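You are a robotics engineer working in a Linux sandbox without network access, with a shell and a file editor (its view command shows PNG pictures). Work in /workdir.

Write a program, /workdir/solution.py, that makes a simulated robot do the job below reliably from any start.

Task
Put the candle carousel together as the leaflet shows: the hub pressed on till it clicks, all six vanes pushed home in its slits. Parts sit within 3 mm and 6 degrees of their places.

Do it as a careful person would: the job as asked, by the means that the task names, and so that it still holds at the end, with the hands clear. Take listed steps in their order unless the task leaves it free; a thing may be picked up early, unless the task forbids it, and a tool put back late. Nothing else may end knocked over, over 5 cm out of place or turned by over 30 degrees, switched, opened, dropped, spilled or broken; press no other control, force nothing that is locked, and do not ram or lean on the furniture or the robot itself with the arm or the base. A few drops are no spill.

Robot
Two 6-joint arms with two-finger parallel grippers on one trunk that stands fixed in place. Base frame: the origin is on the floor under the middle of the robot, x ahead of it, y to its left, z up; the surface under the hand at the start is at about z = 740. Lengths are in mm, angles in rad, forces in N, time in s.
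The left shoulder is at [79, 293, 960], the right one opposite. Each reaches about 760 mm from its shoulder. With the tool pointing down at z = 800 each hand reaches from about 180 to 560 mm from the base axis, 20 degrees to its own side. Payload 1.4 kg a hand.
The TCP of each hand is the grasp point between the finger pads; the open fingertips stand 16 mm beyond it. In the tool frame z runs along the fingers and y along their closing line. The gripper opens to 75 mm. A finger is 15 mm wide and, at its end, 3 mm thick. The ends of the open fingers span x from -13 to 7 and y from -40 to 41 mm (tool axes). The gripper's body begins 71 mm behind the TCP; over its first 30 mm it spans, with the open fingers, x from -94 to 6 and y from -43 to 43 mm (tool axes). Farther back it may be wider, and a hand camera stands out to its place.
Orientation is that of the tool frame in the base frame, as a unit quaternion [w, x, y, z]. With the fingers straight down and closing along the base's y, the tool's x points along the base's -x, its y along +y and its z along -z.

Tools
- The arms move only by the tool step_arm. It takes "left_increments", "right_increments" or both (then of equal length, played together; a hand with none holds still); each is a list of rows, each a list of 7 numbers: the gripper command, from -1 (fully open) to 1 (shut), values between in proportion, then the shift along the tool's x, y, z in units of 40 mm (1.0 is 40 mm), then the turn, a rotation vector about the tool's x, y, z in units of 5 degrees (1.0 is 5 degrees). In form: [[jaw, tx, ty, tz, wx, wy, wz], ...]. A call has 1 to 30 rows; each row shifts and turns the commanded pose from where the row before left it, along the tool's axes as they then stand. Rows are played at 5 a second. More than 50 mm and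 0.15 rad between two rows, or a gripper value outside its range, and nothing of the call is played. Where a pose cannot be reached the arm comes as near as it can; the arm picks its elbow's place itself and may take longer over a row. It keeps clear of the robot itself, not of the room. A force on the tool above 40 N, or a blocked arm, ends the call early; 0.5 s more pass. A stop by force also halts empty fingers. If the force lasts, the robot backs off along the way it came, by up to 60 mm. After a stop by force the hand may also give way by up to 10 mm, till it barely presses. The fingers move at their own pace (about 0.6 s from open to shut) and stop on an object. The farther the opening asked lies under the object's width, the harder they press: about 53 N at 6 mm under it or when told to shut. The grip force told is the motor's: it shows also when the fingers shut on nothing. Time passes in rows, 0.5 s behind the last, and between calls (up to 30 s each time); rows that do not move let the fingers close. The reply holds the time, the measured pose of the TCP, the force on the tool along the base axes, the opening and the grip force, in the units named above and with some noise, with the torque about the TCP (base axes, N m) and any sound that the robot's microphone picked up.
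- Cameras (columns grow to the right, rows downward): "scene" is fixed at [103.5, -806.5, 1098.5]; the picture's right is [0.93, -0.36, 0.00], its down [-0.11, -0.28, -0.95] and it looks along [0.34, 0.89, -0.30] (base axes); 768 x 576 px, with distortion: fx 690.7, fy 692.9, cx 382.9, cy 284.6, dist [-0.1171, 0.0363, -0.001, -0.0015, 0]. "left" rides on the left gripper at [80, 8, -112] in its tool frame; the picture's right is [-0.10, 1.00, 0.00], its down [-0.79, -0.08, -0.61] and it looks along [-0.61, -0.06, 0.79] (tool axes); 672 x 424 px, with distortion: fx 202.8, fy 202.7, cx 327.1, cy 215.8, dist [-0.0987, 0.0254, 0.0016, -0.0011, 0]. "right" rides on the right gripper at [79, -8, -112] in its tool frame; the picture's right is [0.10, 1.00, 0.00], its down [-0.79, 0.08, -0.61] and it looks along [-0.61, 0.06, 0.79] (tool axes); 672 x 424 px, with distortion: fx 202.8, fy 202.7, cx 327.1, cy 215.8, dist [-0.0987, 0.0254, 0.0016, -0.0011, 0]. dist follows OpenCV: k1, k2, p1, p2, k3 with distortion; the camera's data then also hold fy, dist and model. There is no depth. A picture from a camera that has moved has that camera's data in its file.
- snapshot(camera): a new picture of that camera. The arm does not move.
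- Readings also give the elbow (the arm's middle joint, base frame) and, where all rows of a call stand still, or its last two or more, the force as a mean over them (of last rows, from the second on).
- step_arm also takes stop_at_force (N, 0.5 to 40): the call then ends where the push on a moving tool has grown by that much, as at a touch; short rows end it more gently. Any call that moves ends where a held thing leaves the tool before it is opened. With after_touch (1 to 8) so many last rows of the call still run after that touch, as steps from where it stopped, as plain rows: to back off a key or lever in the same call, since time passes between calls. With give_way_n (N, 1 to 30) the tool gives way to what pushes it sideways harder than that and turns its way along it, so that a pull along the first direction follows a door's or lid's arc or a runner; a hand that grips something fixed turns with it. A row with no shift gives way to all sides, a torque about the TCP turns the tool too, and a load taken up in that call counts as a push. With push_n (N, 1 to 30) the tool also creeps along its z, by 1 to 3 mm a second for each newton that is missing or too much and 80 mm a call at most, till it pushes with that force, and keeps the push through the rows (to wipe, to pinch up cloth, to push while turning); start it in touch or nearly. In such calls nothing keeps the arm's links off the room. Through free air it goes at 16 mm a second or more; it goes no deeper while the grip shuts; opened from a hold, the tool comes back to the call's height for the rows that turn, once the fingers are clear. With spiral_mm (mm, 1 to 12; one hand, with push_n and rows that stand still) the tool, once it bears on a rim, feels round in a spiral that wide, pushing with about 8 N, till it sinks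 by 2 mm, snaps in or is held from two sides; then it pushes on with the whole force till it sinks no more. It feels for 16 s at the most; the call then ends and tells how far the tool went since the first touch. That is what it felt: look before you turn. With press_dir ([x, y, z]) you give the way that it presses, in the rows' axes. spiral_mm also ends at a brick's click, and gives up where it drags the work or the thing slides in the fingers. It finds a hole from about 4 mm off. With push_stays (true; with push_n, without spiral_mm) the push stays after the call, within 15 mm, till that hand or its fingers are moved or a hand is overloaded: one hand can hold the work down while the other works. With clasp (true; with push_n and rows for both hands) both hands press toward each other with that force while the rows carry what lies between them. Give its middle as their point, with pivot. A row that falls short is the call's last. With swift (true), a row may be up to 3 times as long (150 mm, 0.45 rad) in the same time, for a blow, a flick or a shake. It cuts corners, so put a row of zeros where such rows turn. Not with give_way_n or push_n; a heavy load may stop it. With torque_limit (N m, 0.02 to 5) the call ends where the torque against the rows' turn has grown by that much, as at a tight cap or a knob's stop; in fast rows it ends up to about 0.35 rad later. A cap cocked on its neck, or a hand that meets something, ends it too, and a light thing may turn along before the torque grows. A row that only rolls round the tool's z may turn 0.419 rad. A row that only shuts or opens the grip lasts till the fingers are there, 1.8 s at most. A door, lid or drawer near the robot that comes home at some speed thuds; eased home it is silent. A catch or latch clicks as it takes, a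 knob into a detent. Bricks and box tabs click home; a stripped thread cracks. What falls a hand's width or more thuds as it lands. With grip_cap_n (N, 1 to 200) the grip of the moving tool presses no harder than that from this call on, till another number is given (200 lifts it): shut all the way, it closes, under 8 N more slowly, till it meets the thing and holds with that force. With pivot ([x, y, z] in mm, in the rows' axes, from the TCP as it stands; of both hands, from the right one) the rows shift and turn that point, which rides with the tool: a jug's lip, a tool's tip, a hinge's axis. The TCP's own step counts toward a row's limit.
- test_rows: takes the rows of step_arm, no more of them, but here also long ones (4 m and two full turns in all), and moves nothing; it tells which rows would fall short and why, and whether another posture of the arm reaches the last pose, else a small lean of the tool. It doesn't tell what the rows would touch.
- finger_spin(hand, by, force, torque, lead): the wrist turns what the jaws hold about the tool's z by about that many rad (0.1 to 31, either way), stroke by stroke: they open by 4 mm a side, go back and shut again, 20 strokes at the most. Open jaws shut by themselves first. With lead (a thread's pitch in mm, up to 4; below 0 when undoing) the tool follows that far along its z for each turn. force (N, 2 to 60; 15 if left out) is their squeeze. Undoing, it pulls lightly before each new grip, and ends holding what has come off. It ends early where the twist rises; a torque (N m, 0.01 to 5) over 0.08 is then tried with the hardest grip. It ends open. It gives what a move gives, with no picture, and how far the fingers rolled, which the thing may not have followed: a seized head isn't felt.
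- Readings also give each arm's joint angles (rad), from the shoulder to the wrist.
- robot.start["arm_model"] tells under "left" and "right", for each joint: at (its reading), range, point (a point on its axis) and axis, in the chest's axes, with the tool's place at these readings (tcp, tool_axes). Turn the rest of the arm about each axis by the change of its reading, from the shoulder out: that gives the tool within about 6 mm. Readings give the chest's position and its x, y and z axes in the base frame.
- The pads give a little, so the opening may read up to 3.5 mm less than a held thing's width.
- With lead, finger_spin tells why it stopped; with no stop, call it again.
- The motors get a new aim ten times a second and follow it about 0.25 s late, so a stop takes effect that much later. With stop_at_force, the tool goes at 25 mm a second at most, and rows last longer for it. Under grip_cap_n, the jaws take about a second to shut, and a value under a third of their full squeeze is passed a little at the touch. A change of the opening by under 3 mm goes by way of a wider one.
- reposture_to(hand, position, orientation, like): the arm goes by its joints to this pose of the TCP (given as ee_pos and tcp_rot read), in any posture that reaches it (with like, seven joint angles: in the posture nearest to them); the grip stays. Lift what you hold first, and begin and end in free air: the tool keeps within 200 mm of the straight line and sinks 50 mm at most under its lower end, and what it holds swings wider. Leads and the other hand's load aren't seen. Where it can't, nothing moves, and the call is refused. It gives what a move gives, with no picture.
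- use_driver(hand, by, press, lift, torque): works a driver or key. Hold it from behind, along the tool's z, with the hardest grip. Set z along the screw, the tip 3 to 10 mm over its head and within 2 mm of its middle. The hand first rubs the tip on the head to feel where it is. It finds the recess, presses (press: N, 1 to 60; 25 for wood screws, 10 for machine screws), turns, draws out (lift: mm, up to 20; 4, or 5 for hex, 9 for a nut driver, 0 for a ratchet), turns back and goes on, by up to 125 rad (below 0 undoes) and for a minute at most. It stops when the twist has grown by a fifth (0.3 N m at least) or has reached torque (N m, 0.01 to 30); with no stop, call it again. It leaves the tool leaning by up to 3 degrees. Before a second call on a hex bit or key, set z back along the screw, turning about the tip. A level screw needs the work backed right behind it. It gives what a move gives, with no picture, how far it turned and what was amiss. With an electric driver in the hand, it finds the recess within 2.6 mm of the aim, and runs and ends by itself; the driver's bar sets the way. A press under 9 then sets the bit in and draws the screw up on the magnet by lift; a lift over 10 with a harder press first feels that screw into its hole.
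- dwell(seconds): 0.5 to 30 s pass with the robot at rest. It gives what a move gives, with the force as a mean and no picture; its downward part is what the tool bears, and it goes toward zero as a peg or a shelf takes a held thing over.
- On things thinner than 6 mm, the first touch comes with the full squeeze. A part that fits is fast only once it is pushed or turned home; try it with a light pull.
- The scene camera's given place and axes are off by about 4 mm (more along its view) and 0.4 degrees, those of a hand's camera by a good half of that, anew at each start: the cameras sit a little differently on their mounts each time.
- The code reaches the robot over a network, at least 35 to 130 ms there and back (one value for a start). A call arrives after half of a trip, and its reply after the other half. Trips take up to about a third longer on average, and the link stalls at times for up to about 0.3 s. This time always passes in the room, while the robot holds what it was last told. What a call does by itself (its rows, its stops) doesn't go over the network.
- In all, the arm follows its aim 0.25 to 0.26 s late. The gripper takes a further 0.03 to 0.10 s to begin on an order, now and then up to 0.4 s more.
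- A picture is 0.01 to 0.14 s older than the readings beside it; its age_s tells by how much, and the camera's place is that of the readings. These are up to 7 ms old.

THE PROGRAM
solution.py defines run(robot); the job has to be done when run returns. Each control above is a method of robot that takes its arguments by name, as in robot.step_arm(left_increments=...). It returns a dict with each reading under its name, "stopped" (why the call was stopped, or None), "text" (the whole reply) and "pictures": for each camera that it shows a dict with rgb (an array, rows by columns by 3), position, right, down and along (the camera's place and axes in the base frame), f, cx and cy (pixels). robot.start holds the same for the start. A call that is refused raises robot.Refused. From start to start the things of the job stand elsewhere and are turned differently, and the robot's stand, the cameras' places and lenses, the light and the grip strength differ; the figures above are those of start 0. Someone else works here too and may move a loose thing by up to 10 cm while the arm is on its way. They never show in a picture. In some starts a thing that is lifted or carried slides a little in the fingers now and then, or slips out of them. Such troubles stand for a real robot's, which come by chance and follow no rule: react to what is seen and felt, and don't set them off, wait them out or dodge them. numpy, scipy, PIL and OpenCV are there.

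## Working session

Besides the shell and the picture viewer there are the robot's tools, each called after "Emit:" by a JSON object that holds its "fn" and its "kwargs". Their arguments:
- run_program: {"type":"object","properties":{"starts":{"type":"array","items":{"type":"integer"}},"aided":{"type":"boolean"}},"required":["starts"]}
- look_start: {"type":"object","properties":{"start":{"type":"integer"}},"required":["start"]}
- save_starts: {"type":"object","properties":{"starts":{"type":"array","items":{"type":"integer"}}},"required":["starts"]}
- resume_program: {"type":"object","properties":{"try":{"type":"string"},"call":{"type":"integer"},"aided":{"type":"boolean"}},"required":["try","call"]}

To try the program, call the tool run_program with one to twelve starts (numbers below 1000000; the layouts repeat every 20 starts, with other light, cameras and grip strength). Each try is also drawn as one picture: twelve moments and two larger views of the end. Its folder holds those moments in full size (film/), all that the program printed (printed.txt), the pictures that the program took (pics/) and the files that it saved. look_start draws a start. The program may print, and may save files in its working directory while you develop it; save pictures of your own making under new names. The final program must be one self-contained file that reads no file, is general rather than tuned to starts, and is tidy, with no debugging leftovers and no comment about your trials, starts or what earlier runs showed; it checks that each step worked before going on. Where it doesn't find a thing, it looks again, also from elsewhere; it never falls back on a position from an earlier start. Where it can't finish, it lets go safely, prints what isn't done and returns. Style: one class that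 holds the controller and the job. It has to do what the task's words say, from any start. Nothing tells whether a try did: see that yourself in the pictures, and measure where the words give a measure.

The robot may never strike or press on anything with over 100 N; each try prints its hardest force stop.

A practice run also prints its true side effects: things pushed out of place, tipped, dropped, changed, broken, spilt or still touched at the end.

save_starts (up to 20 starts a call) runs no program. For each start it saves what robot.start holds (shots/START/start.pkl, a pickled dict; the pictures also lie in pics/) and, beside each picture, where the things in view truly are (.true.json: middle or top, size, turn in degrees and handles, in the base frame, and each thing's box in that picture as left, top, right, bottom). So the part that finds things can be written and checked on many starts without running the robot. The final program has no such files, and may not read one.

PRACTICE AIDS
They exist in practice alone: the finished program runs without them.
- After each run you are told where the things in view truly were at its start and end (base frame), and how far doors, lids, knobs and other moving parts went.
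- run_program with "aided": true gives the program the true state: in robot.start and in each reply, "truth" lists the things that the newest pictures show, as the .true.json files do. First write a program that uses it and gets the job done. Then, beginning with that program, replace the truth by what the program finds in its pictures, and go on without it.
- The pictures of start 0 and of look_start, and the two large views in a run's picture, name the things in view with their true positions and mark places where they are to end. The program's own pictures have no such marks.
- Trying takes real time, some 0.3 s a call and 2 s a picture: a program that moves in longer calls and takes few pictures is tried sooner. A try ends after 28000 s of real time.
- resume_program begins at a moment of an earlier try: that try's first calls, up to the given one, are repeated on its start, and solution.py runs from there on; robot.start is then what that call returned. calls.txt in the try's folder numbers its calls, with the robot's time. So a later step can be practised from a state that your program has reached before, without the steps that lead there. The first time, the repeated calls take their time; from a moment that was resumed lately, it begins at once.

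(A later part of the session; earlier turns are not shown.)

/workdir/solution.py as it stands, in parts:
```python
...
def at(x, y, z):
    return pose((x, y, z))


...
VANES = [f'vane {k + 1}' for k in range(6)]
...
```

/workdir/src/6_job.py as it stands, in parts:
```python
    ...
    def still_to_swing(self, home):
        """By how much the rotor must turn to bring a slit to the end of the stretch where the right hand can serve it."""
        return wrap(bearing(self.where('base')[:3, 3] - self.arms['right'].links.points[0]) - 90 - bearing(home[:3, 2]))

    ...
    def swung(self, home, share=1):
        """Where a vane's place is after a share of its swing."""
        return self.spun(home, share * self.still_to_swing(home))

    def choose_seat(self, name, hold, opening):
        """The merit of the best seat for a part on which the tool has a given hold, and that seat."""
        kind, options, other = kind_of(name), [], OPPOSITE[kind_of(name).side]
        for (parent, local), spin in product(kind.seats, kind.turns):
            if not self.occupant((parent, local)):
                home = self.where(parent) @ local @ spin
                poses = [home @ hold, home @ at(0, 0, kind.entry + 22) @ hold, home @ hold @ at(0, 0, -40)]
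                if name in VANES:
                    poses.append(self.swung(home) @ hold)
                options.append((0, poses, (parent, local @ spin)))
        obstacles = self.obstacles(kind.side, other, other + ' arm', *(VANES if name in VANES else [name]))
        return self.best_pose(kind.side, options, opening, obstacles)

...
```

```bash
cd /workdir; python3 - <<'EOF'
def sub(path, old, new):
    s = open(path).read()
    assert s.count(old) == 1, (path, old, s.count(old))
    open(path, 'w').write(s.replace(old, new))
J='src/6_job.py'
sub(J, """                poses = [home @ hold, home @ at(0, 0, kind.entry + 22) @ hold, home @ hold @ at(0, 0, -40)]
                if name in VANES:
                    poses.append(self.swung(home) @ hold)
                options.append((0, poses, (parent, local @ spin)))""",
"""                cost, poses = 0, [home @ hold, home @ at(0, 0, kind.entry + 22) @ hold, home @ hold @ at(0, 0, -40)]
                if name in VANES:
                    cost, poses = max(self.still_to_swing(home) - 72, 0) / 30, poses + [self.swung(home) @ hold]
                options.append((cost, poses, (parent, local @ spin)))""")
EOF
sleep 25; cut -c1-1100 /tmp/mock_{18,16,5,12}.txt; python3 dev/build.py lib; timeout 120 python3 dev/mock.py '[5]' | cut -c1-1100; python3 dev/build.py; cp solution.py /tmp/solution_031.py; cp -r src /tmp/src_031
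```

```text
The carousel is together.
18 69s sim727 |sp  w187@-144^9 l-37/20m1.0 |ar  P w197@-90^19 l-7/68m0.3 |ca  w236@-115^12 l-32/45m1.0 |ca  w280@-164^29 l-97/45m0.4 |hu  P w228@-107^13 l-37/20m1.0 |va [-5,-0,57] P w235@91^36 r-12/38m1.0 |va [-5,-0,57] w235@112^46 r6/38m0.9 |va [-5,-0,57] w235@112^46 r6/38m0.9 |va [-5,-0,57] w235@112^46 r6/38m0.9 |va [-5,-0,57] w235@112^46 r6/38m0.9 |va [-5,-0,57] w235@112^46 r6/38m0.9 |[(l,30,(-1,0,40),0.51),(r,-150,(-1,0,10),0.52)]1s |[(r,-30,(1,0,55),0.78),(l,150,(1,0,10),0.55)]1s |[(r,-90,(1,0,25),0.8),(l,90,(-1,0,55),0.77)]1s |[(r,-90,(1,0,25),0.8),(l,90,(-1,0,55),0.77)]1s |[(r,4,(1,50,40,-44),0.44),(l,-176,(-1,45,15,28),0.73)]4s |[(r,-53,(1,45,15,20),0.6),(l,127,(-1,45,15,28),0.64)]4s |[(l,70,(-1,50,40,68),0.22),(r,-110,(-1,45,15,28),1.03)]4s |fi  P w236@-115^12 l-32/25m-0.6 P P P
The carousel is together.
16 71s sim739 |sp  w187@-144^9 l-35/20m1.0 |ar  P w197@-75^19 l10/68m0.9 |ca  w197@-121^38 l-55/55m1.0 |ca  w236@-55^12 l-110/45m0.6 |hu  w227@-122^13 l-50/10m1.0 |va [-5,-0,57] P w235@142^45 r35/38m0.9 |va [-5,-0,57] P w235@112^45 r12/38m0.9 |va [-5,-0,57] w235@112^45 r12/38m0.9 |va [-5,-0,56] w235@97^45 r0/36m0.9 |va [-5,-0,56] w235@97^45 r0/36m0.9 |va [-5,-0,57] w235@112^45 r12/38m0.9 |[(l,30,(-1,0,25),0.46),(r,-150,(-1,0,10),0.63)]1s |[(r,-30,(1,0,40),0.89),(l,150,(1,0,10),0.66)]1s |[(r,-90,(1,0,10),0.58),(l,90,(-1,0,40),0.78)]1s |[(r,-90,(1,0,10),0.58),(l,90,(-1,0,40),0.78)]1s |[(r,4,(1,45,15,-12),0.3),(l,-176,(-1,45,15,28),0.54)]4s |[(r,-53,(1,45,15,20),0.85),(l,127,(-1,45,15,28),0.66)]3s |[(l,70,(-1,50,40,60),0.29),(r,-110,(-1,45,15,28),0.79)]3s |fi  P w227@-107^13 l-32/15m-0.5 P P P
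The carousel is together.
5 73s sim754 |sp  w187@-144^9 l-39/20m1.0 |ar  P w287@-61^15 l51/30m0.7 |ca  w280@-119^29 l-44/45m1.0 |ca  P w583@-127^36 l51/35m0.4 |hu  w227@-107^13 l-39/10m1.0 |va [-5,-0,57] P w235@96^46 r-14/38m0.9 |va [-5,-0,57] w235@126^46 r13/38m0.9 |va [-10,-1,58] w235@126^46 r10/43m0.9 |va [-5,-0,57] w235@126^46 r13/38m0.9 |va [-5,-0,57] w235@126^46 r13/38m0.9 |va [-5,-0,57] w235@126^46 r13/38m0.9 |[(l,30,(-1,0,25),0.44),(r,-150,(-1,0,10),0.61)]1s |[(r,-30,(1,0,40),0.81),(l,150,(1,0,10),0.65)]1s |[(r,-90,(1,0,10),0.55),(l,90,(-1,0,55),0.5)]1s |[(r,-90,(1,0,10),0.55),(l,90,(-1,0,55),0.5)]1s |[(r,4,(1,45,15,-20),0.58),(l,-176,(-1,45,15,28),0.5)]3s |[(r,-53,(1,45,15,20),0.87),(l,127,(-1,45,15,28),0.65)]3s |[(l,70,(-1,50,40,68),0.21),(r,-110,(-1,45,15,28),0.86)]3s |fi  P w227@-107^13 l-32/15m-0.5 P P P
The carousel is together.
12 71s sim765 |sp  w187@-144^9 l-34/20m1.0 |ar  w197@-167^8 l-94/35m0.9 |ca  P w236@-115^12 l-34/45m1.0 |ca  w197@-121^38 l-104/55m0.6 |hu  P w228@-107^13 l-4/15m1.0 |va [-5,-0,56] P w236@112^45 r10/36m0.9 |va [-5,-0,56] w236@97^45 r-2/36m0.9 |va [-5,-0,57] w236@112^45 r9/38m0.9 |va [-5,-0,42] P w236@76^35 r-16/35m-0.3 |va [-5,-0,56] w236@76^35 r-16/35m0.6 |va [-5,-0,56] w236@97^45 r-2/36m0.9 |[(l,30,(-1,0,40),0.7),(r,-150,(-1,0,10),0.57)]1s |[(r,-30,(1,0,40),0.54),(l,150,(1,0,10),0.59)]1s |[(r,-90,(1,0,10),0.47),(l,90,(-1,0,55),0.63)]1s |[(r,-90,(1,0,25),0.85),(l,90,(-1,0,55),0.63)]1s |[(r,4,(1,45,28,-28),0.27),(l,-176,(-1,45,15,28),0.61)]4s |[(r,-53,(1,45,15,20),0.85),(l,127,(-1,45,15,28),0.65)]3s |[(l,70,(-1,50,40,68),0.21),(r,-110,(-1,45,15,28),0.94)]3s |fi  P w228@-107^13 l-32/15m-0.5 P P P
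The carousel is together.
5 31s sim755 |sp  w187@-144^9 l-39/20m1.0 |ar  P w236@-55^12 l51/30m0.7 |ca  w280@-119^29 l-44/45m1.0 |ca  w287@-61^15 l51/35m0.4 |hu  w227@-107^13 l-39/10m1.0 |va [-5,-0,57] P w235@156^46 r46/38m0.9 |va [-5,-0,57] P w235@126^46 r13/38m0.9 |va [-10,-1,58] w235@126^46 r10/43m0.9 |va [-5,-0,57] w235@126^46 r13/38m0.9 |va [-5,-0,57] w235@126^46 r13/38m0.9 |va [-5,-0,57] w235@126^46 r13/38m0.9 |[(l,30,(-1,0,25),0.44),(r,-150,(-1,0,10),0.61)]0s |[(r,-30,(1,0,40),0.81),(l,150,(1,0,10),0.65)]0s |[(r,-90,(1,0,10),0.55),(l,90,(-1,0,55),0.5)]0s |[(r,-90,(1,0,10),0.55),(l,90,(-1,0,55),0.5)]0s |[(r,4,(1,45,15,-20),0.58),(l,-176,(-1,45,15,28),0.5)]1s |[(r,-53,(1,45,15,20),0.87),(l,127,(-1,45,15,28),0.65)]1s |[(l,70,(-1,50,40,68),0.21),(r,-110,(-1,45,15,28),0.86)]1s |fi  P w227@-107^13 l-32/15m-0.5 P P P
```

Emit:
{"fn": "run_program", "kwargs": {"starts": [212,213,215,216,217,218,220,221,225,226], "aided": false}}

```text
start 212: the program ran to its end; ended at 1101 s after 782 calls; force stops 0; side effects: none; picture: runs/031_start212/film.png
truly, at the start (base frame, mm): carousel base middle [435.0, 67.0, 758.0], turned -94.0 degrees; tree spindle middle [423.0, 350.0, 834.0], turned -116.0 degrees; carousel arch middle [477.0, 278.0, 824.0], turned -116.0 degrees; finial middle [292.0, 309.0, 773.0], turned -116.0 degrees; small candle middle [343.0, 412.0, 780.0], turned -116.0 degrees; small candle middle [317.0, 361.0, 780.0], turned -116.0 degrees; carousel vane middle [353.0, -216.0, 762.0], turned -59.0 degrees; carousel vane middle [404.0, -311.0, 762.0], turned -62.0 degrees; carousel vane middle [408.0, -186.0, 762.0], turned -61.0 degrees; carousel vane middle [462.0, -279.0, 762.0], turned -58.0 degrees; carousel vane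 middle [463.0, -155.0, 762.0], turned -63.0 degrees; carousel vane middle [517.0, -248.0, 762.0], turned -60.0 degrees; slotted hub middle [370.0, 276.0, 774.0], turned -116.0 degrees; vane rest middle [436.0, -235.0, 750.0], turned -61.0 degrees; carousel parts block middle [392.0, 321.0, 751.0], turned -116.0 degrees
truly, at the end (base frame, mm): carousel base middle [436.0, 67.0, 758.0], turned -94.0 degrees; tree spindle middle [435.0, 68.0, 835.0], turned -168.0 degrees; carousel arch middle [435.0, 68.0, 824.0], turned 86.0 degrees; finial middle [435.0, 68.0, 946.0], turned -109.0 degrees; small candle middle [372.0, 71.0, 794.0], turned 161.0 degrees; small candle middle [500.0, 63.0, 794.0], turned 76.0 degrees; carousel vane middle [419.0, 17.0, 920.0], turned -107.0 degrees; carousel vane middle [448.0, 119.0, 922.0], turned 77.0 degrees; carousel vane middle [383.0, 56.0, 920.0], turned -166.0 degrees; carousel vane middle [487.0, 80.0, 920.0], turned 13.0 degrees; carousel vane middle [399.0, 107.0, 920.0], turned 134.0 degrees; carousel vane middle [471.0, 30.0, 921.0], turned -45.0 degrees; slotted hub middle [435.0, 68.0, 923.0], turned -108.0 degrees; carousel parts block middle [392.0, 321.0, 751.0], turned -116.0 degrees; vane rest middle [436.0, -235.0, 750.0], turned -61.0 degrees
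The carousel is together.

start 213: the program ran to its end; ended at 1058 s after 780 calls; force stops 0; side effects: none; picture: runs/031_start213/film.png
truly, at the start (base frame, mm): carousel base middle [432.0, 20.0, 758.0], turned -77.0 degrees; tree spindle middle [502.0, 273.0, 834.0], turned -92.0 degrees; carousel arch middle [581.0, 231.0, 824.0], turned -92.0 degrees; finial middle [399.0, 182.0, 773.0], turned -92.0 degrees; small candle middle [403.0, 296.0, 780.0], turned -92.0 degrees; small candle middle [401.0, 239.0, 780.0], turned -92.0 degrees; carousel vane middle [475.0, -169.0, 762.0], turned -123.0 degrees; carousel vane middle [412.0, -257.0, 762.0], turned -126.0 degrees; carousel vane middle [527.0, -205.0, 762.0], turned -125.0 degrees; carousel vane middle [467.0, -295.0, 762.0], turned -122.0 degrees; carousel vane middle [578.0, -241.0, 762.0], turned -127.0 degrees; carousel vane middle [519.0, -331.0, 762.0], turned -124.0 degrees; slotted hub middle [484.0, 184.0, 774.0], turned -92.0 degrees; carousel parts block middle [486.0, 234.0, 751.0], turned -92.0 degrees; vane rest middle [495.0, -252.0, 750.0], turned -125.0 degrees
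truly, at the end (base frame, mm): carousel base middle [432.0, 20.0, 758.0], turned -77.0 degrees; tree spindle middle [433.0, 20.0, 835.0], turned -167.0 degrees; carousel arch middle [433.0, 20.0, 824.0], turned -77.0 degrees; finial middle [434.0, 21.0, 946.0], turned -106.0 degrees; small candle middle [370.0, 6.0, 794.0], turned -72.0 degrees; small candle middle [495.0, 35.0, 794.0], turned 158.0 degrees; carousel vane middle [420.0, -31.0, 921.0], turned -103.0 degrees; carousel vane middle [447.0, 72.0, 921.0], turned 76.0 degrees; carousel vane middle [382.0, 7.0, 921.0], turned -164.0 degrees; carousel vane middle [485.0, 34.0, 920.0], turned 15.0 degrees; carousel vane middle [397.0, 59.0, 920.0], turned 134.0 degrees; carousel vane middle [471.0, -17.0, 920.0], turned -45.0 degrees; slotted hub middle [434.0, 21.0, 923.0], turned -166.0 degrees; carousel parts block middle [486.0, 234.0, 751.0], turned -92.0 degrees; vane rest middle [496.0, -252.0, 750.0], turned -125.0 degrees
The carousel is together.

start 215: the program ran to its end; ended at 1016 s after 727 calls; force stops 0; side effects: none; picture: runs/031_start215/film.png
truly, at the start (base frame, mm): carousel base middle [428.0, 36.0, 758.0], turned -102.0 degrees; tree spindle middle [447.0, 294.0, 834.0], turned -98.0 degrees; carousel arch middle [521.0, 244.0, 824.0], turned -98.0 degrees; finial middle [336.0, 213.0, 773.0], turned -98.0 degrees; small candle middle [351.0, 327.0, 780.0], turned -98.0 degrees; small candle middle [343.0, 271.0, 780.0], turned -98.0 degrees; carousel vane middle [341.0, -150.0, 762.0], turned -107.0 degrees; carousel vane middle [303.0, -251.0, 762.0], turned -110.0 degrees; carousel vane middle [400.0, -170.0, 762.0], turned -109.0 degrees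; carousel vane middle [366.0, -273.0, 762.0], turned -106.0 degrees; carousel vane middle [459.0, -191.0, 762.0], turned -111.0 degrees; carousel vane middle [425.0, -294.0, 762.0], turned -108.0 degrees; slotted hub middle [421.0, 207.0, 774.0], turned -98.0 degrees; carousel parts block middle [427.0, 256.0, 751.0], turned -98.0 degrees; vane rest middle [381.0, -224.0, 750.0], turned -109.0 degrees
truly, at the end (base frame, mm): carousel base middle [428.0, 36.0, 758.0], turned -102.0 degrees; tree spindle middle [428.0, 36.0, 835.0], turned -166.0 degrees; carousel arch middle [428.0, 36.0, 824.0], turned 78.0 degrees; finial middle [427.0, 36.0, 946.0], turned -107.0 degrees; small candle middle [366.0, 48.0, 794.0], turned 129.0 degrees; small candle middle [491.0, 22.0, 794.0], turned -152.0 degrees; carousel vane middle [414.0, -15.0, 921.0], turned -104.0 degrees; carousel vane middle [441.0, 87.0, 921.0], turned 76.0 degrees; carousel vane middle [376.0, 23.0, 920.0], turned -166.0 degrees; carousel vane middle [479.0, 49.0, 920.0], turned 14.0 degrees; carousel vane middle [391.0, 74.0, 920.0], turned 135.0 degrees; carousel vane middle [465.0, -2.0, 921.0], turned -45.0 degrees; slotted hub middle [428.0, 36.0, 923.0], turned -167.0 degrees; vane rest middle [383.0, -224.0, 750.0], turned -109.0 degrees; carousel parts block middle [427.0, 257.0, 751.0], turned -98.0 degrees
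The carousel is together.

start 216: the program ran to its end; ended at 1143 s after 758 calls; force stops 0; side effects: none; picture: runs/031_start216/film.png
truly, at the start (base frame, mm): carousel base middle [394.0, 53.0, 758.0], turned -80.0 degrees; tree spindle middle [516.0, 322.0, 834.0], turned -101.0 degrees; carousel arch middle [587.0, 268.0, 824.0], turned -101.0 degrees; finial middle [400.0, 248.0, 773.0], turned -101.0 degrees; small candle middle [422.0, 361.0, 780.0], turned -101.0 degrees; small candle middle [411.0, 305.0, 780.0], turned -101.0 degrees; carousel vane middle [321.0, -211.0, 762.0], turned -79.0 degrees; carousel vane middle [336.0, -318.0, 762.0], turned -82.0 degrees; carousel vane middle [383.0, -202.0, 762.0], turned -81.0 degrees; carousel vane middle [402.0, -308.0, 762.0], turned -78.0 degrees; carousel vane middle [445.0, -192.0, 762.0], turned -83.0 degrees; carousel vane middle [464.0, -299.0, 762.0], turned -80.0 degrees; slotted hub middle [484.0, 237.0, 774.0], turned -101.0 degrees; vane rest middle [392.0, -257.0, 750.0], turned -81.0 degrees; carousel parts block middle [494.0, 286.0, 751.0], turned -101.0 degrees
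truly, at the end (base frame, mm): carousel base middle [395.0, 53.0, 758.0], turned -80.0 degrees; tree spindle middle [395.0, 53.0, 835.0], turned -160.0 degrees; carousel arch middle [395.0, 53.0, 824.0], turned -80.0 degrees; finial middle [395.0, 53.0, 946.0], turned -115.0 degrees; small candle middle [332.0, 42.0, 794.0], turned -138.0 degrees; small candle middle [458.0, 64.0, 794.0], turned 150.0 degrees; carousel vane middle [388.0, 1.0, 922.0], turned -96.0 degrees; carousel vane middle [402.0, 106.0, 922.0], turned 84.0 degrees; carousel vane middle [345.0, 34.0, 921.0], turned -158.0 degrees; carousel vane middle [445.0, 72.0, 920.0], turned 21.0 degrees; carousel vane middle [354.0, 88.0, 920.0], turned 140.0 degrees; carousel vane middle [436.0, 20.0, 921.0], turned -38.0 degrees; slotted hub middle [395.0, 53.0, 923.0], turned -160.0 degrees; vane rest middle [393.0, -257.0, 750.0], turned -81.0 degrees; carousel parts block middle [493.0, 287.0, 751.0], turned -101.0 degrees
The carousel is together.

start 217: the program ran to its end; ended at 1302 s after 930 calls; force stops 0; side effects: none; picture: runs/031_start217/film.png
truly, at the start (base frame, mm): carousel base middle [430.0, 8.0, 758.0], turned -90.0 degrees; tree spindle middle [497.0, 301.0, 834.0], turned -73.0 degrees; carousel arch middle [585.0, 286.0, 824.0], turned -73.0 degrees; finial middle [428.0, 181.0, 773.0], turned -73.0 degrees; small candle middle [395.0, 291.0, 780.0], turned -73.0 degrees; small candle middle [412.0, 237.0, 780.0], turned -73.0 degrees; carousel vane middle [455.0, -184.0, 762.0], turned -81.0 degrees; carousel vane middle [466.0, -291.0, 762.0], turned -84.0 degrees; carousel vane middle [517.0, -176.0, 762.0], turned -83.0 degrees;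 carousel vane middle [532.0, -283.0, 762.0], turned -80.0 degrees; carousel vane middle [579.0, -168.0, 762.0], turned -85.0 degrees; carousel vane middle [594.0, -275.0, 762.0], turned -82.0 degrees; slotted hub middle [508.0, 211.0, 774.0], turned -73.0 degrees; carousel parts block middle [494.0, 259.0, 751.0], turned -73.0 degrees; vane rest middle [524.0, -232.0, 750.0], turned -83.0 degrees
truly, at the end (base frame, mm): carousel base middle [430.0, 8.0, 758.0], turned -90.0 degrees; tree spindle middle [430.0, 8.0, 835.0], turned -104.0 degrees; carousel arch middle [430.0, 8.0, 824.0], turned -90.0 degrees; finial middle [430.0, 9.0, 946.0], turned -103.0 degrees; small candle middle [366.0, 7.0, 794.0], turned -80.0 degrees; small candle middle [494.0, 8.0, 794.0], turned -155.0 degrees; carousel vane middle [420.0, -43.0, 922.0], turned -100.0 degrees; carousel vane middle [441.0, 61.0, 921.0], turned 80.0 degrees; carousel vane middle [380.0, -7.0, 921.0], turned -161.0 degrees; carousel vane middle [481.0, 24.0, 920.0], turned 18.0 degrees; carousel vane middle [392.0, 45.0, 920.0], turned 137.0 degrees; carousel vane middle [469.0, -27.0, 921.0], turned -42.0 degrees; slotted hub middle [430.0, 9.0, 923.0], turned -104.0 degrees; carousel parts block middle [494.0, 258.0, 751.0], turned -73.0 degrees; vane rest middle [528.0, -232.0, 750.0], turned -83.0 degrees
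The carousel is together.

start 218: the program ran to its end; ended at 1036 s after 744 calls; force stops 0; side effects: none; picture: runs/031_start218/film.png
truly, at the start (base frame, mm): carousel base middle [471.0, 61.0, 758.0], turned -97.0 degrees; tree spindle middle [502.0, 315.0, 834.0], turned -92.0 degrees; carousel arch middle [581.0, 272.0, 824.0], turned -92.0 degrees; finial middle [399.0, 223.0, 773.0], turned -92.0 degrees; small candle middle [403.0, 338.0, 780.0], turned -92.0 degrees; small candle middle [401.0, 281.0, 780.0], turned -92.0 degrees; carousel vane middle [353.0, -177.0, 762.0], turned -81.0 degrees; carousel vane middle [364.0, -285.0, 762.0], turned -84.0 degrees; carousel vane middle [415.0, -170.0, 762.0], turned -83.0 degrees; carousel vane middle [431.0, -277.0, 762.0], turned -80.0 degrees; carousel vane middle [477.0, -162.0, 762.0], turned -85.0 degrees; carousel vane middle [493.0, -269.0, 762.0], turned -82.0 degrees; slotted hub middle [484.0, 225.0, 774.0], turned -92.0 degrees; vane rest middle [422.0, -226.0, 750.0], turned -83.0 degrees; carousel parts block middle [486.0, 275.0, 751.0], turned -92.0 degrees
truly, at the end (base frame, mm): carousel base middle [472.0, 61.0, 758.0], turned -97.0 degrees; tree spindle middle [472.0, 62.0, 835.0], turned -169.0 degrees; carousel arch middle [472.0, 62.0, 824.0], turned -97.0 degrees; finial middle [472.0, 62.0, 946.0], turned -110.0 degrees; small candle middle [408.0, 69.0, 794.0], turned -142.0 degrees; small candle middle [535.0, 53.0, 794.0], turned 174.0 degrees; carousel vane middle [456.0, 12.0, 921.0], turned -106.0 degrees; carousel vane middle [488.0, 113.0, 920.0], turned 74.0 degrees; carousel vane middle [420.0, 51.0, 920.0], turned -167.0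 degrees; carousel vane middle [524.0, 73.0, 920.0], turned 12.0 degrees; carousel vane middle [437.0, 102.0, 920.0], turned 132.0 degrees; carousel vane middle [507.0, 23.0, 921.0], turned -48.0 degrees; slotted hub middle [472.0, 62.0, 923.0], turned -169.0 degrees; vane rest middle [423.0, -225.0, 750.0], turned -83.0 degrees; carousel parts block middle [486.0, 276.0, 751.0], turned -92.0 degrees
Looking again: the left hand cannot reach that far.
The carousel is together.

start 220: the program ran to its end; ended at 1060 s after 788 calls; force stops 0; side effects: none; picture: runs/031_start220/film.png
truly, at the start (base frame, mm): carousel base middle [414.0, 26.0, 758.0], turned -96.0 degrees; tree spindle middle [408.0, 312.0, 834.0], turned -98.0 degrees; carousel arch middle [482.0, 261.0, 824.0], turned -98.0 degrees; finial middle [296.0, 232.0, 773.0], turned -98.0 degrees; small candle middle [312.0, 346.0, 780.0], turned -98.0 degrees; small candle middle [304.0, 289.0, 780.0], turned -98.0 degrees; carousel vane middle [355.0, -182.0, 762.0], turned -99.0 degrees; carousel vane middle [332.0, -288.0, 762.0], turned -102.0 degrees; carousel vane middle [417.0, -194.0, 762.0], turned -101.0 degrees; carousel vane middle [398.0, -301.0, 762.0], turned -98.0 degrees; carousel vane middle [478.0, -206.0, 762.0], turned -103.0 degrees; carousel vane middle [460.0, -313.0, 762.0], turned -100.0 degrees; slotted hub middle [381.0, 225.0, 774.0], turned -98.0 degrees; carousel parts block middle [388.0, 274.0, 751.0], turned -98.0 degrees; vane rest middle [406.0, -250.0, 750.0], turned -101.0 degrees
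truly, at the end (base frame, mm): carousel base middle [414.0, 26.0, 758.0], turned -96.0 degrees; tree spindle middle [414.0, 25.0, 835.0], turned -166.0 degrees; carousel arch middle [414.0, 26.0, 824.0], turned 84.0 degrees; finial middle [413.0, 25.0, 946.0], turned -91.0 degrees; small candle middle [350.0, 33.0, 794.0], turned 144.0 degrees; small candle middle [477.0, 19.0, 794.0], turned -141.0 degrees; carousel vane middle [401.0, -26.0, 921.0], turned -102.0 degrees; carousel vane middle [426.0, 77.0, 922.0], turned 78.0 degrees; carousel vane middle [362.0, 11.0, 920.0], turned -164.0 degrees; carousel vane middle [465.0, 39.0, 920.0], turned 15.0 degrees; carousel vane middle [376.0, 63.0, 920.0], turned 136.0 degrees; carousel vane middle [451.0, -12.0, 920.0], turned -44.0 degrees; slotted hub middle [414.0, 25.0, 923.0], turned -166.0 degrees; carousel parts block middle [388.0, 274.0, 751.0], turned -98.0 degrees; vane rest middle [407.0, -250.0, 750.0], turned -101.0 degrees
The carousel is together.

start 221: the program ran to its end; ended at 1149 s after 782 calls; force stops 0; side effects: none; picture: runs/031_start221/film.png
truly, at the start (base frame, mm): carousel base middle [466.0, 33.0, 758.0], turned -108.0 degrees; tree spindle middle [393.0, 345.0, 834.0], turned -77.0 degrees; carousel arch middle [480.0, 324.0, 824.0], turned -77.0 degrees; finial middle [317.0, 231.0, 773.0], turned -77.0 degrees; small candle middle [291.0, 343.0, 780.0], turned -77.0 degrees; small candle middle [304.0, 287.0, 780.0], turned -77.0 degrees; carousel vane middle [385.0, -170.0, 762.0], turned -111.0 degrees; carousel vane middle [341.0, -269.0, 762.0], turned -114.0 degrees; carousel vane middle [442.0, -194.0, 762.0], turned -113.0 degrees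; carousel vane middle [403.0, -294.0, 762.0], turned -110.0 degrees; carousel vane middle [500.0, -218.0, 762.0], turned -115.0 degrees; carousel vane middle [461.0, -318.0, 762.0], turned -112.0 degrees; slotted hub middle [398.0, 254.0, 774.0], turned -77.0 degrees; carousel parts block middle [387.0, 303.0, 751.0], turned -77.0 degrees; vane rest middle [421.0, -246.0, 750.0], turned -113.0 degrees
truly, at the end (base frame, mm): carousel base middle [466.0, 33.0, 758.0], turned -108.0 degrees; tree spindle middle [466.0, 32.0, 835.0], turned -104.0 degrees; carousel arch middle [466.0, 33.0, 824.0], turned -108.0 degrees; finial middle [465.0, 32.0, 946.0], turned -74.0 degrees; small candle middle [405.0, 52.0, 794.0], turned -118.0 degrees; small candle middle [527.0, 13.0, 794.0], turned -113.0 degrees; carousel vane middle [454.0, -20.0, 920.0], turned -102.0 degrees; carousel vane middle [475.0, 84.0, 922.0], turned 82.0 degrees; carousel vane middle [415.0, 16.0, 920.0], turned -162.0 degrees; carousel vane middle [517.0, 47.0, 920.0], turned 16.0 degrees; carousel vane middle [427.0, 69.0, 920.0], turned 137.0 degrees; carousel vane middle [504.0, -4.0, 921.0], turned -42.0 degrees; slotted hub middle [465.0, 32.0, 923.0], turned -44.0 degrees; carousel parts block middle [387.0, 303.0, 751.0], turned -77.0 degrees; vane rest middle [422.0, -246.0, 750.0], turned -113.0 degrees
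The carousel is together.

start 225: the program ran to its end; ended at 1402 s after 989 calls; force stops 0; side effects: none; picture: runs/031_start225/film.png
truly, at the start (base frame, mm): carousel base middle [398.0, 73.0, 758.0], turned -129.0 degrees; tree spindle middle [442.0, 361.0, 834.0], turned -79.0 degrees; carousel arch middle [528.0, 337.0, 824.0], turned -79.0 degrees; finial middle [361.0, 249.0, 773.0], turned -79.0 degrees; small candle middle [340.0, 363.0, 780.0], turned -79.0 degrees; small candle middle [350.0, 306.0, 780.0], turned -79.0 degrees; carousel vane middle [468.0, -126.0, 762.0], turned -97.0 degrees; carousel vane middle [449.0, -232.0, 762.0], turned -100.0 degrees; carousel vane middle [530.0, -136.0, 762.0], turned -99.0 degrees; carousel vane middle [515.0, -243.0, 762.0], turned -96.0 degrees; carousel vane middle [592.0, -145.0, 762.0], turned -101.0 degrees; carousel vane middle [577.0, -252.0, 762.0], turned -98.0 degrees; slotted hub middle [444.0, 270.0, 774.0], turned -79.0 degrees; carousel parts block middle [434.0, 319.0, 751.0], turned -79.0 degrees; vane rest middle [521.0, -191.0, 750.0], turned -99.0 degrees; candle carousel leaflet middle [758.0, 111.0, 873.0], turned -91.0 degrees
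truly, at the end (base frame, mm): carousel base middle [398.0, 73.0, 758.0], turned -129.0 degrees; tree spindle middle [399.0, 72.0, 835.0], turned -167.0 degrees; carousel arch middle [398.0, 72.0, 824.0], turned 51.0 degrees; finial middle [399.0, 72.0, 946.0], turned -91.0 degrees; small candle middle [349.0, 112.0, 794.0], turned -112.0 degrees; small candle middle [448.0, 33.0, 794.0], turned 1.0 degrees; carousel vane middle [385.0, 21.0, 920.0], turned -104.0 degrees; carousel vane middle [412.0, 123.0, 921.0], turned 77.0 degrees; carousel vane middle [348.0, 58.0, 921.0], turned -164.0 degrees; carousel vane middle [450.0, 85.0, 920.0], turned 15.0 degrees; carousel vane middle [362.0, 110.0, 921.0], turned 135.0 degrees; carousel vane middle [437.0, 35.0, 921.0], turned -43.0 degrees; slotted hub middle [399.0, 72.0, 923.0], turned -167.0 degrees; carousel parts block middle [434.0, 319.0, 751.0], turned -79.0 degrees; vane rest middle [522.0, -191.0, 750.0], turned -99.0 degrees
Looking again: something is in the way of the left hand.
The carousel is together.

start 226: the program ran to its end; ended at 1046 s after 753 calls; force stops 0; side effects: none; picture: runs/031_start226/film.png
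truly, at the start (base frame, mm): carousel base middle [426.0, 52.0, 758.0], turned -85.0 degrees; tree spindle middle [464.0, 325.0, 834.0], turned -81.0 degrees; carousel arch middle [549.0, 299.0, 824.0], turned -81.0 degrees; finial middle [380.0, 215.0, 773.0], turned -81.0 degrees; small candle middle [362.0, 329.0, 780.0], turned -81.0 degrees; small candle middle [371.0, 273.0, 780.0], turned -81.0 degrees; carousel vane middle [382.0, -140.0, 762.0], turned -95.0 degrees; carousel vane middle [367.0, -247.0, 762.0], turned -98.0 degrees; carousel vane middle [444.0, -147.0, 762.0], turned -97.0 degrees; carousel vane middle [433.0, -255.0, 762.0], turned -94.0 degrees; carousel vane middle [506.0, -155.0, 762.0], turned -99.0 degrees; carousel vane middle [496.0, -262.0, 762.0], turned -96.0 degrees; slotted hub middle [463.0, 234.0, 774.0], turned -81.0 degrees; carousel parts block middle [455.0, 284.0, 751.0], turned -81.0 degrees; vane rest middle [437.0, -203.0, 750.0], turned -97.0 degrees
truly, at the end (base frame, mm): carousel base middle [426.0, 52.0, 758.0], turned -84.0 degrees; tree spindle middle [426.0, 52.0, 835.0], turned -108.0 degrees; carousel arch middle [427.0, 52.0, 824.0], turned -84.0 degrees; finial middle [426.0, 51.0, 946.0], turned -92.0 degrees; small candle middle [363.0, 46.0, 794.0], turned -73.0 degrees; small candle middle [490.0, 58.0, 794.0], turned -143.0 degrees; carousel vane middle [411.0, 0.0, 920.0], turned -106.0 degrees; carousel vane middle [442.0, 102.0, 921.0], turned 74.0 degrees; carousel vane middle [375.0, 40.0, 920.0], turned -167.0 degrees; carousel vane middle [478.0, 62.0, 920.0], turned 12.0 degrees; carousel vane middle [391.0, 91.0, 920.0], turned 133.0 degrees; carousel vane middle [462.0, 12.0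, 920.0], turned -47.0 degrees; slotted hub middle [426.0, 51.0, 923.0], turned -108.0 degrees; carousel parts block middle [455.0, 284.0, 751.0], turned -81.0 degrees; vane rest middle [440.0, -203.0, 750.0], turned -97.0 degrees
The carousel is together.
```

```bash
cd /workdir; cmp solution.py /tmp/solution_031.py && cmp solution.py runs/031_start226/solution.py && echo "solution.py = tested version"; grep -n -i -E "truth|open\(|pickle|imwrite|np\.save|signal|debug|TODO|start [0-9]" solution.py; grep -n -E "^(import|from|class|def run)" solution.py; grep -n "print(" solution.py; ls runs/031_start225/film; sed -n 1,25p solution.py
```

```text
solution.py = tested version
928:        """How far an arm is from its limits, as read and in truth; a large error also shortens its reach."""
7:from collections import Counter
8:from functools import cache
9:from itertools import product
10:from types import SimpleNamespace
12:import cv2
13:import numpy as np
14:from scipy.spatial import ConvexHull
549:class Trouble(Exception):
553:class Carousel:
1615:def run(robot):
1588:                print(f'Leaving: {trouble}.')
1590:        print(f'Not done: {", ".join(left)}.' if left else 'The carousel is together.')
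1608:                print(f'Looking again: {trouble}.')
00_0s.png
01_48s.png
02_86s.png
03_142s.png
04_224s.png
05_323s.png
06_491s.png
07_649s.png
08_798s.png
09_990s.png
10_1167s.png
11_1402s.png
"""Puts the candle carousel together with two arms, guided by the hand cameras.

Every thing, hand and camera is a frame in one tree. A Kalman filter holds the frames' errors
and corrects them by laying the edges of a model of the scene on the edges in each picture.
Lengths are in mm, forces in N, joint angles in rad and all other angles in degrees.
"""
from collections import Counter
from functools import cache
from itertools import product
from types import SimpleNamespace

import cv2
import numpy as np
from scipy.spatial import ConvexHull


# Poses

def pose(p=(0, 0, 0), R=None):
    T = np.eye(4)
    T[:3, 3] = p
    if R is not None:
        T[:3, :3] = R
    return T
```

```bash
cd /workdir; python3 - <<'EOF'
import cv2, glob, numpy as np
ims=[]
for d in sorted(glob.glob('runs/031_start*')):
    f=sorted(glob.glob(d+'/pics/*.png'),key=lambda f:int(f.split('/')[-1].split('_')[0]))[-1]
    im=cv2.imread(f)[20:300,170:490]; im=cv2.resize(im,None,fx=1.2,fy=1.2)
    cv2.putText(im,d[-3:],(5,20),0,.7,(0,255,255),2); ims.append(im)
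cv2.imwrite('/tmp/end031.png',np.vstack([np.hstack(ims[:5]),np.hstack(ims[5:])]))
EOF
```

```text
(no output)
```

View /tmp/end031.png

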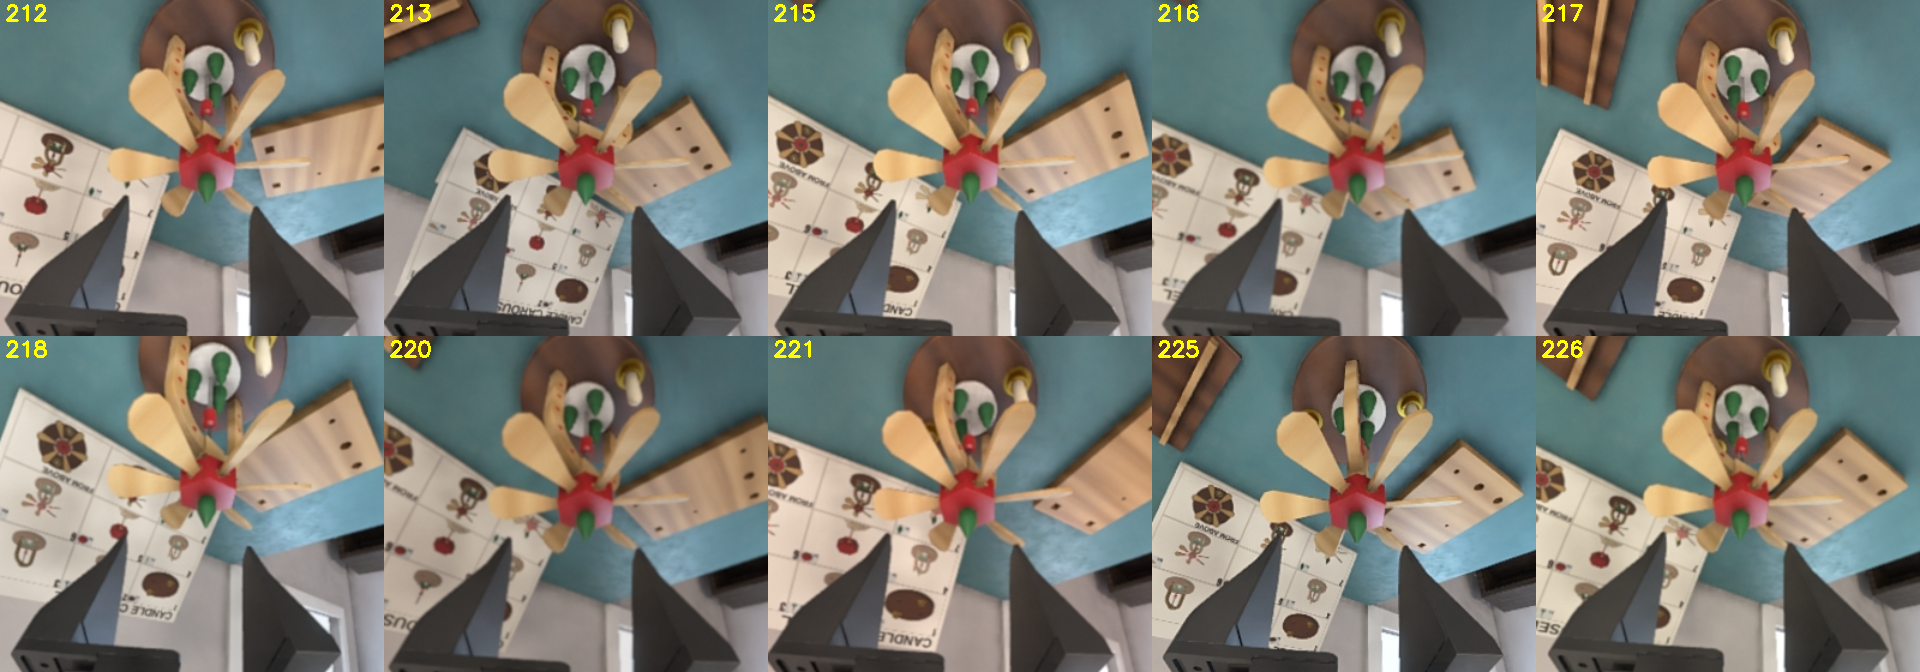

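View /workdir/runs/031_start225/film.png

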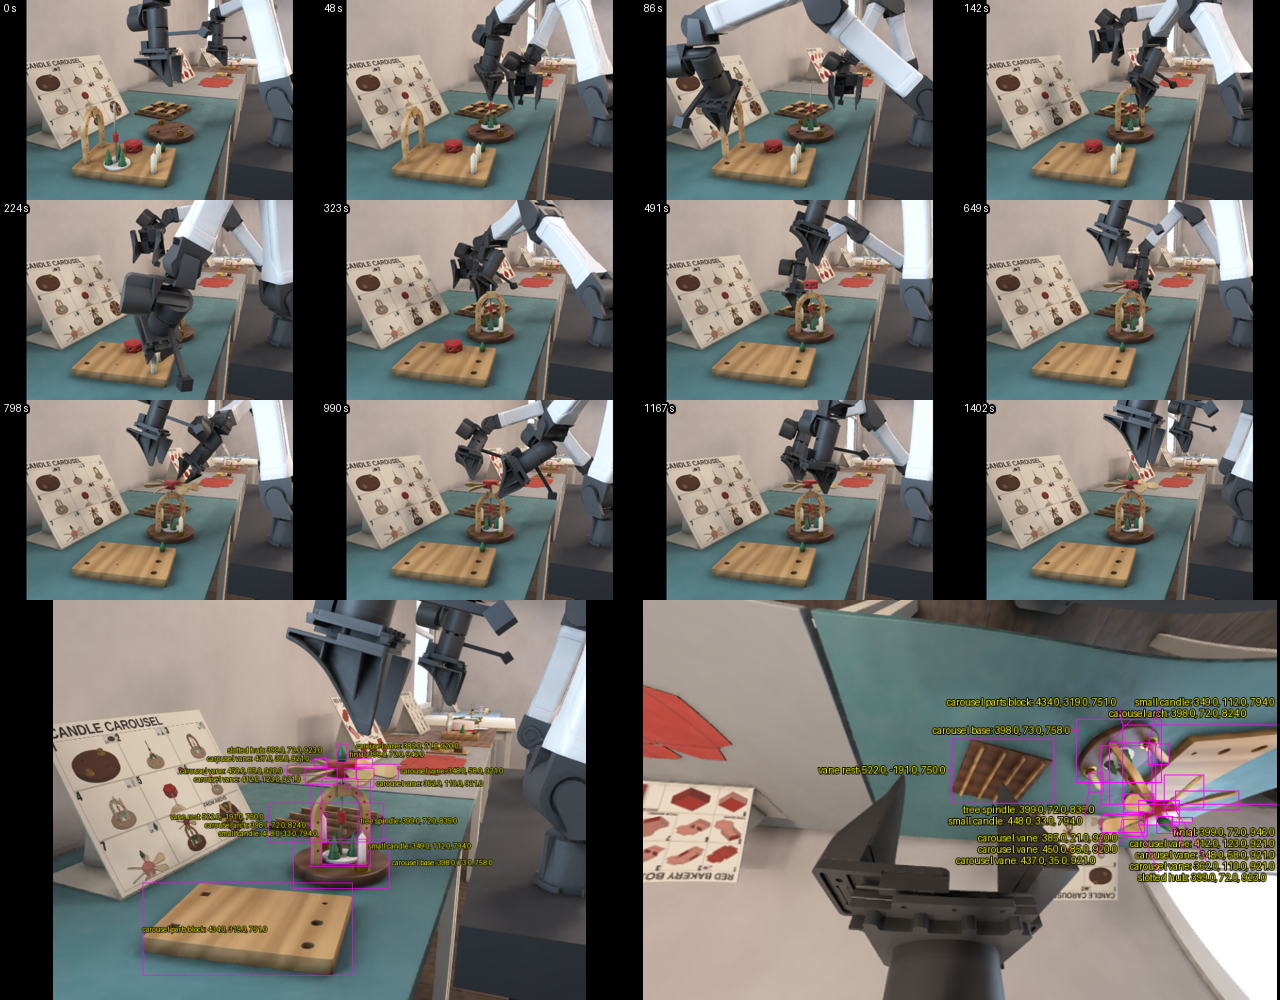

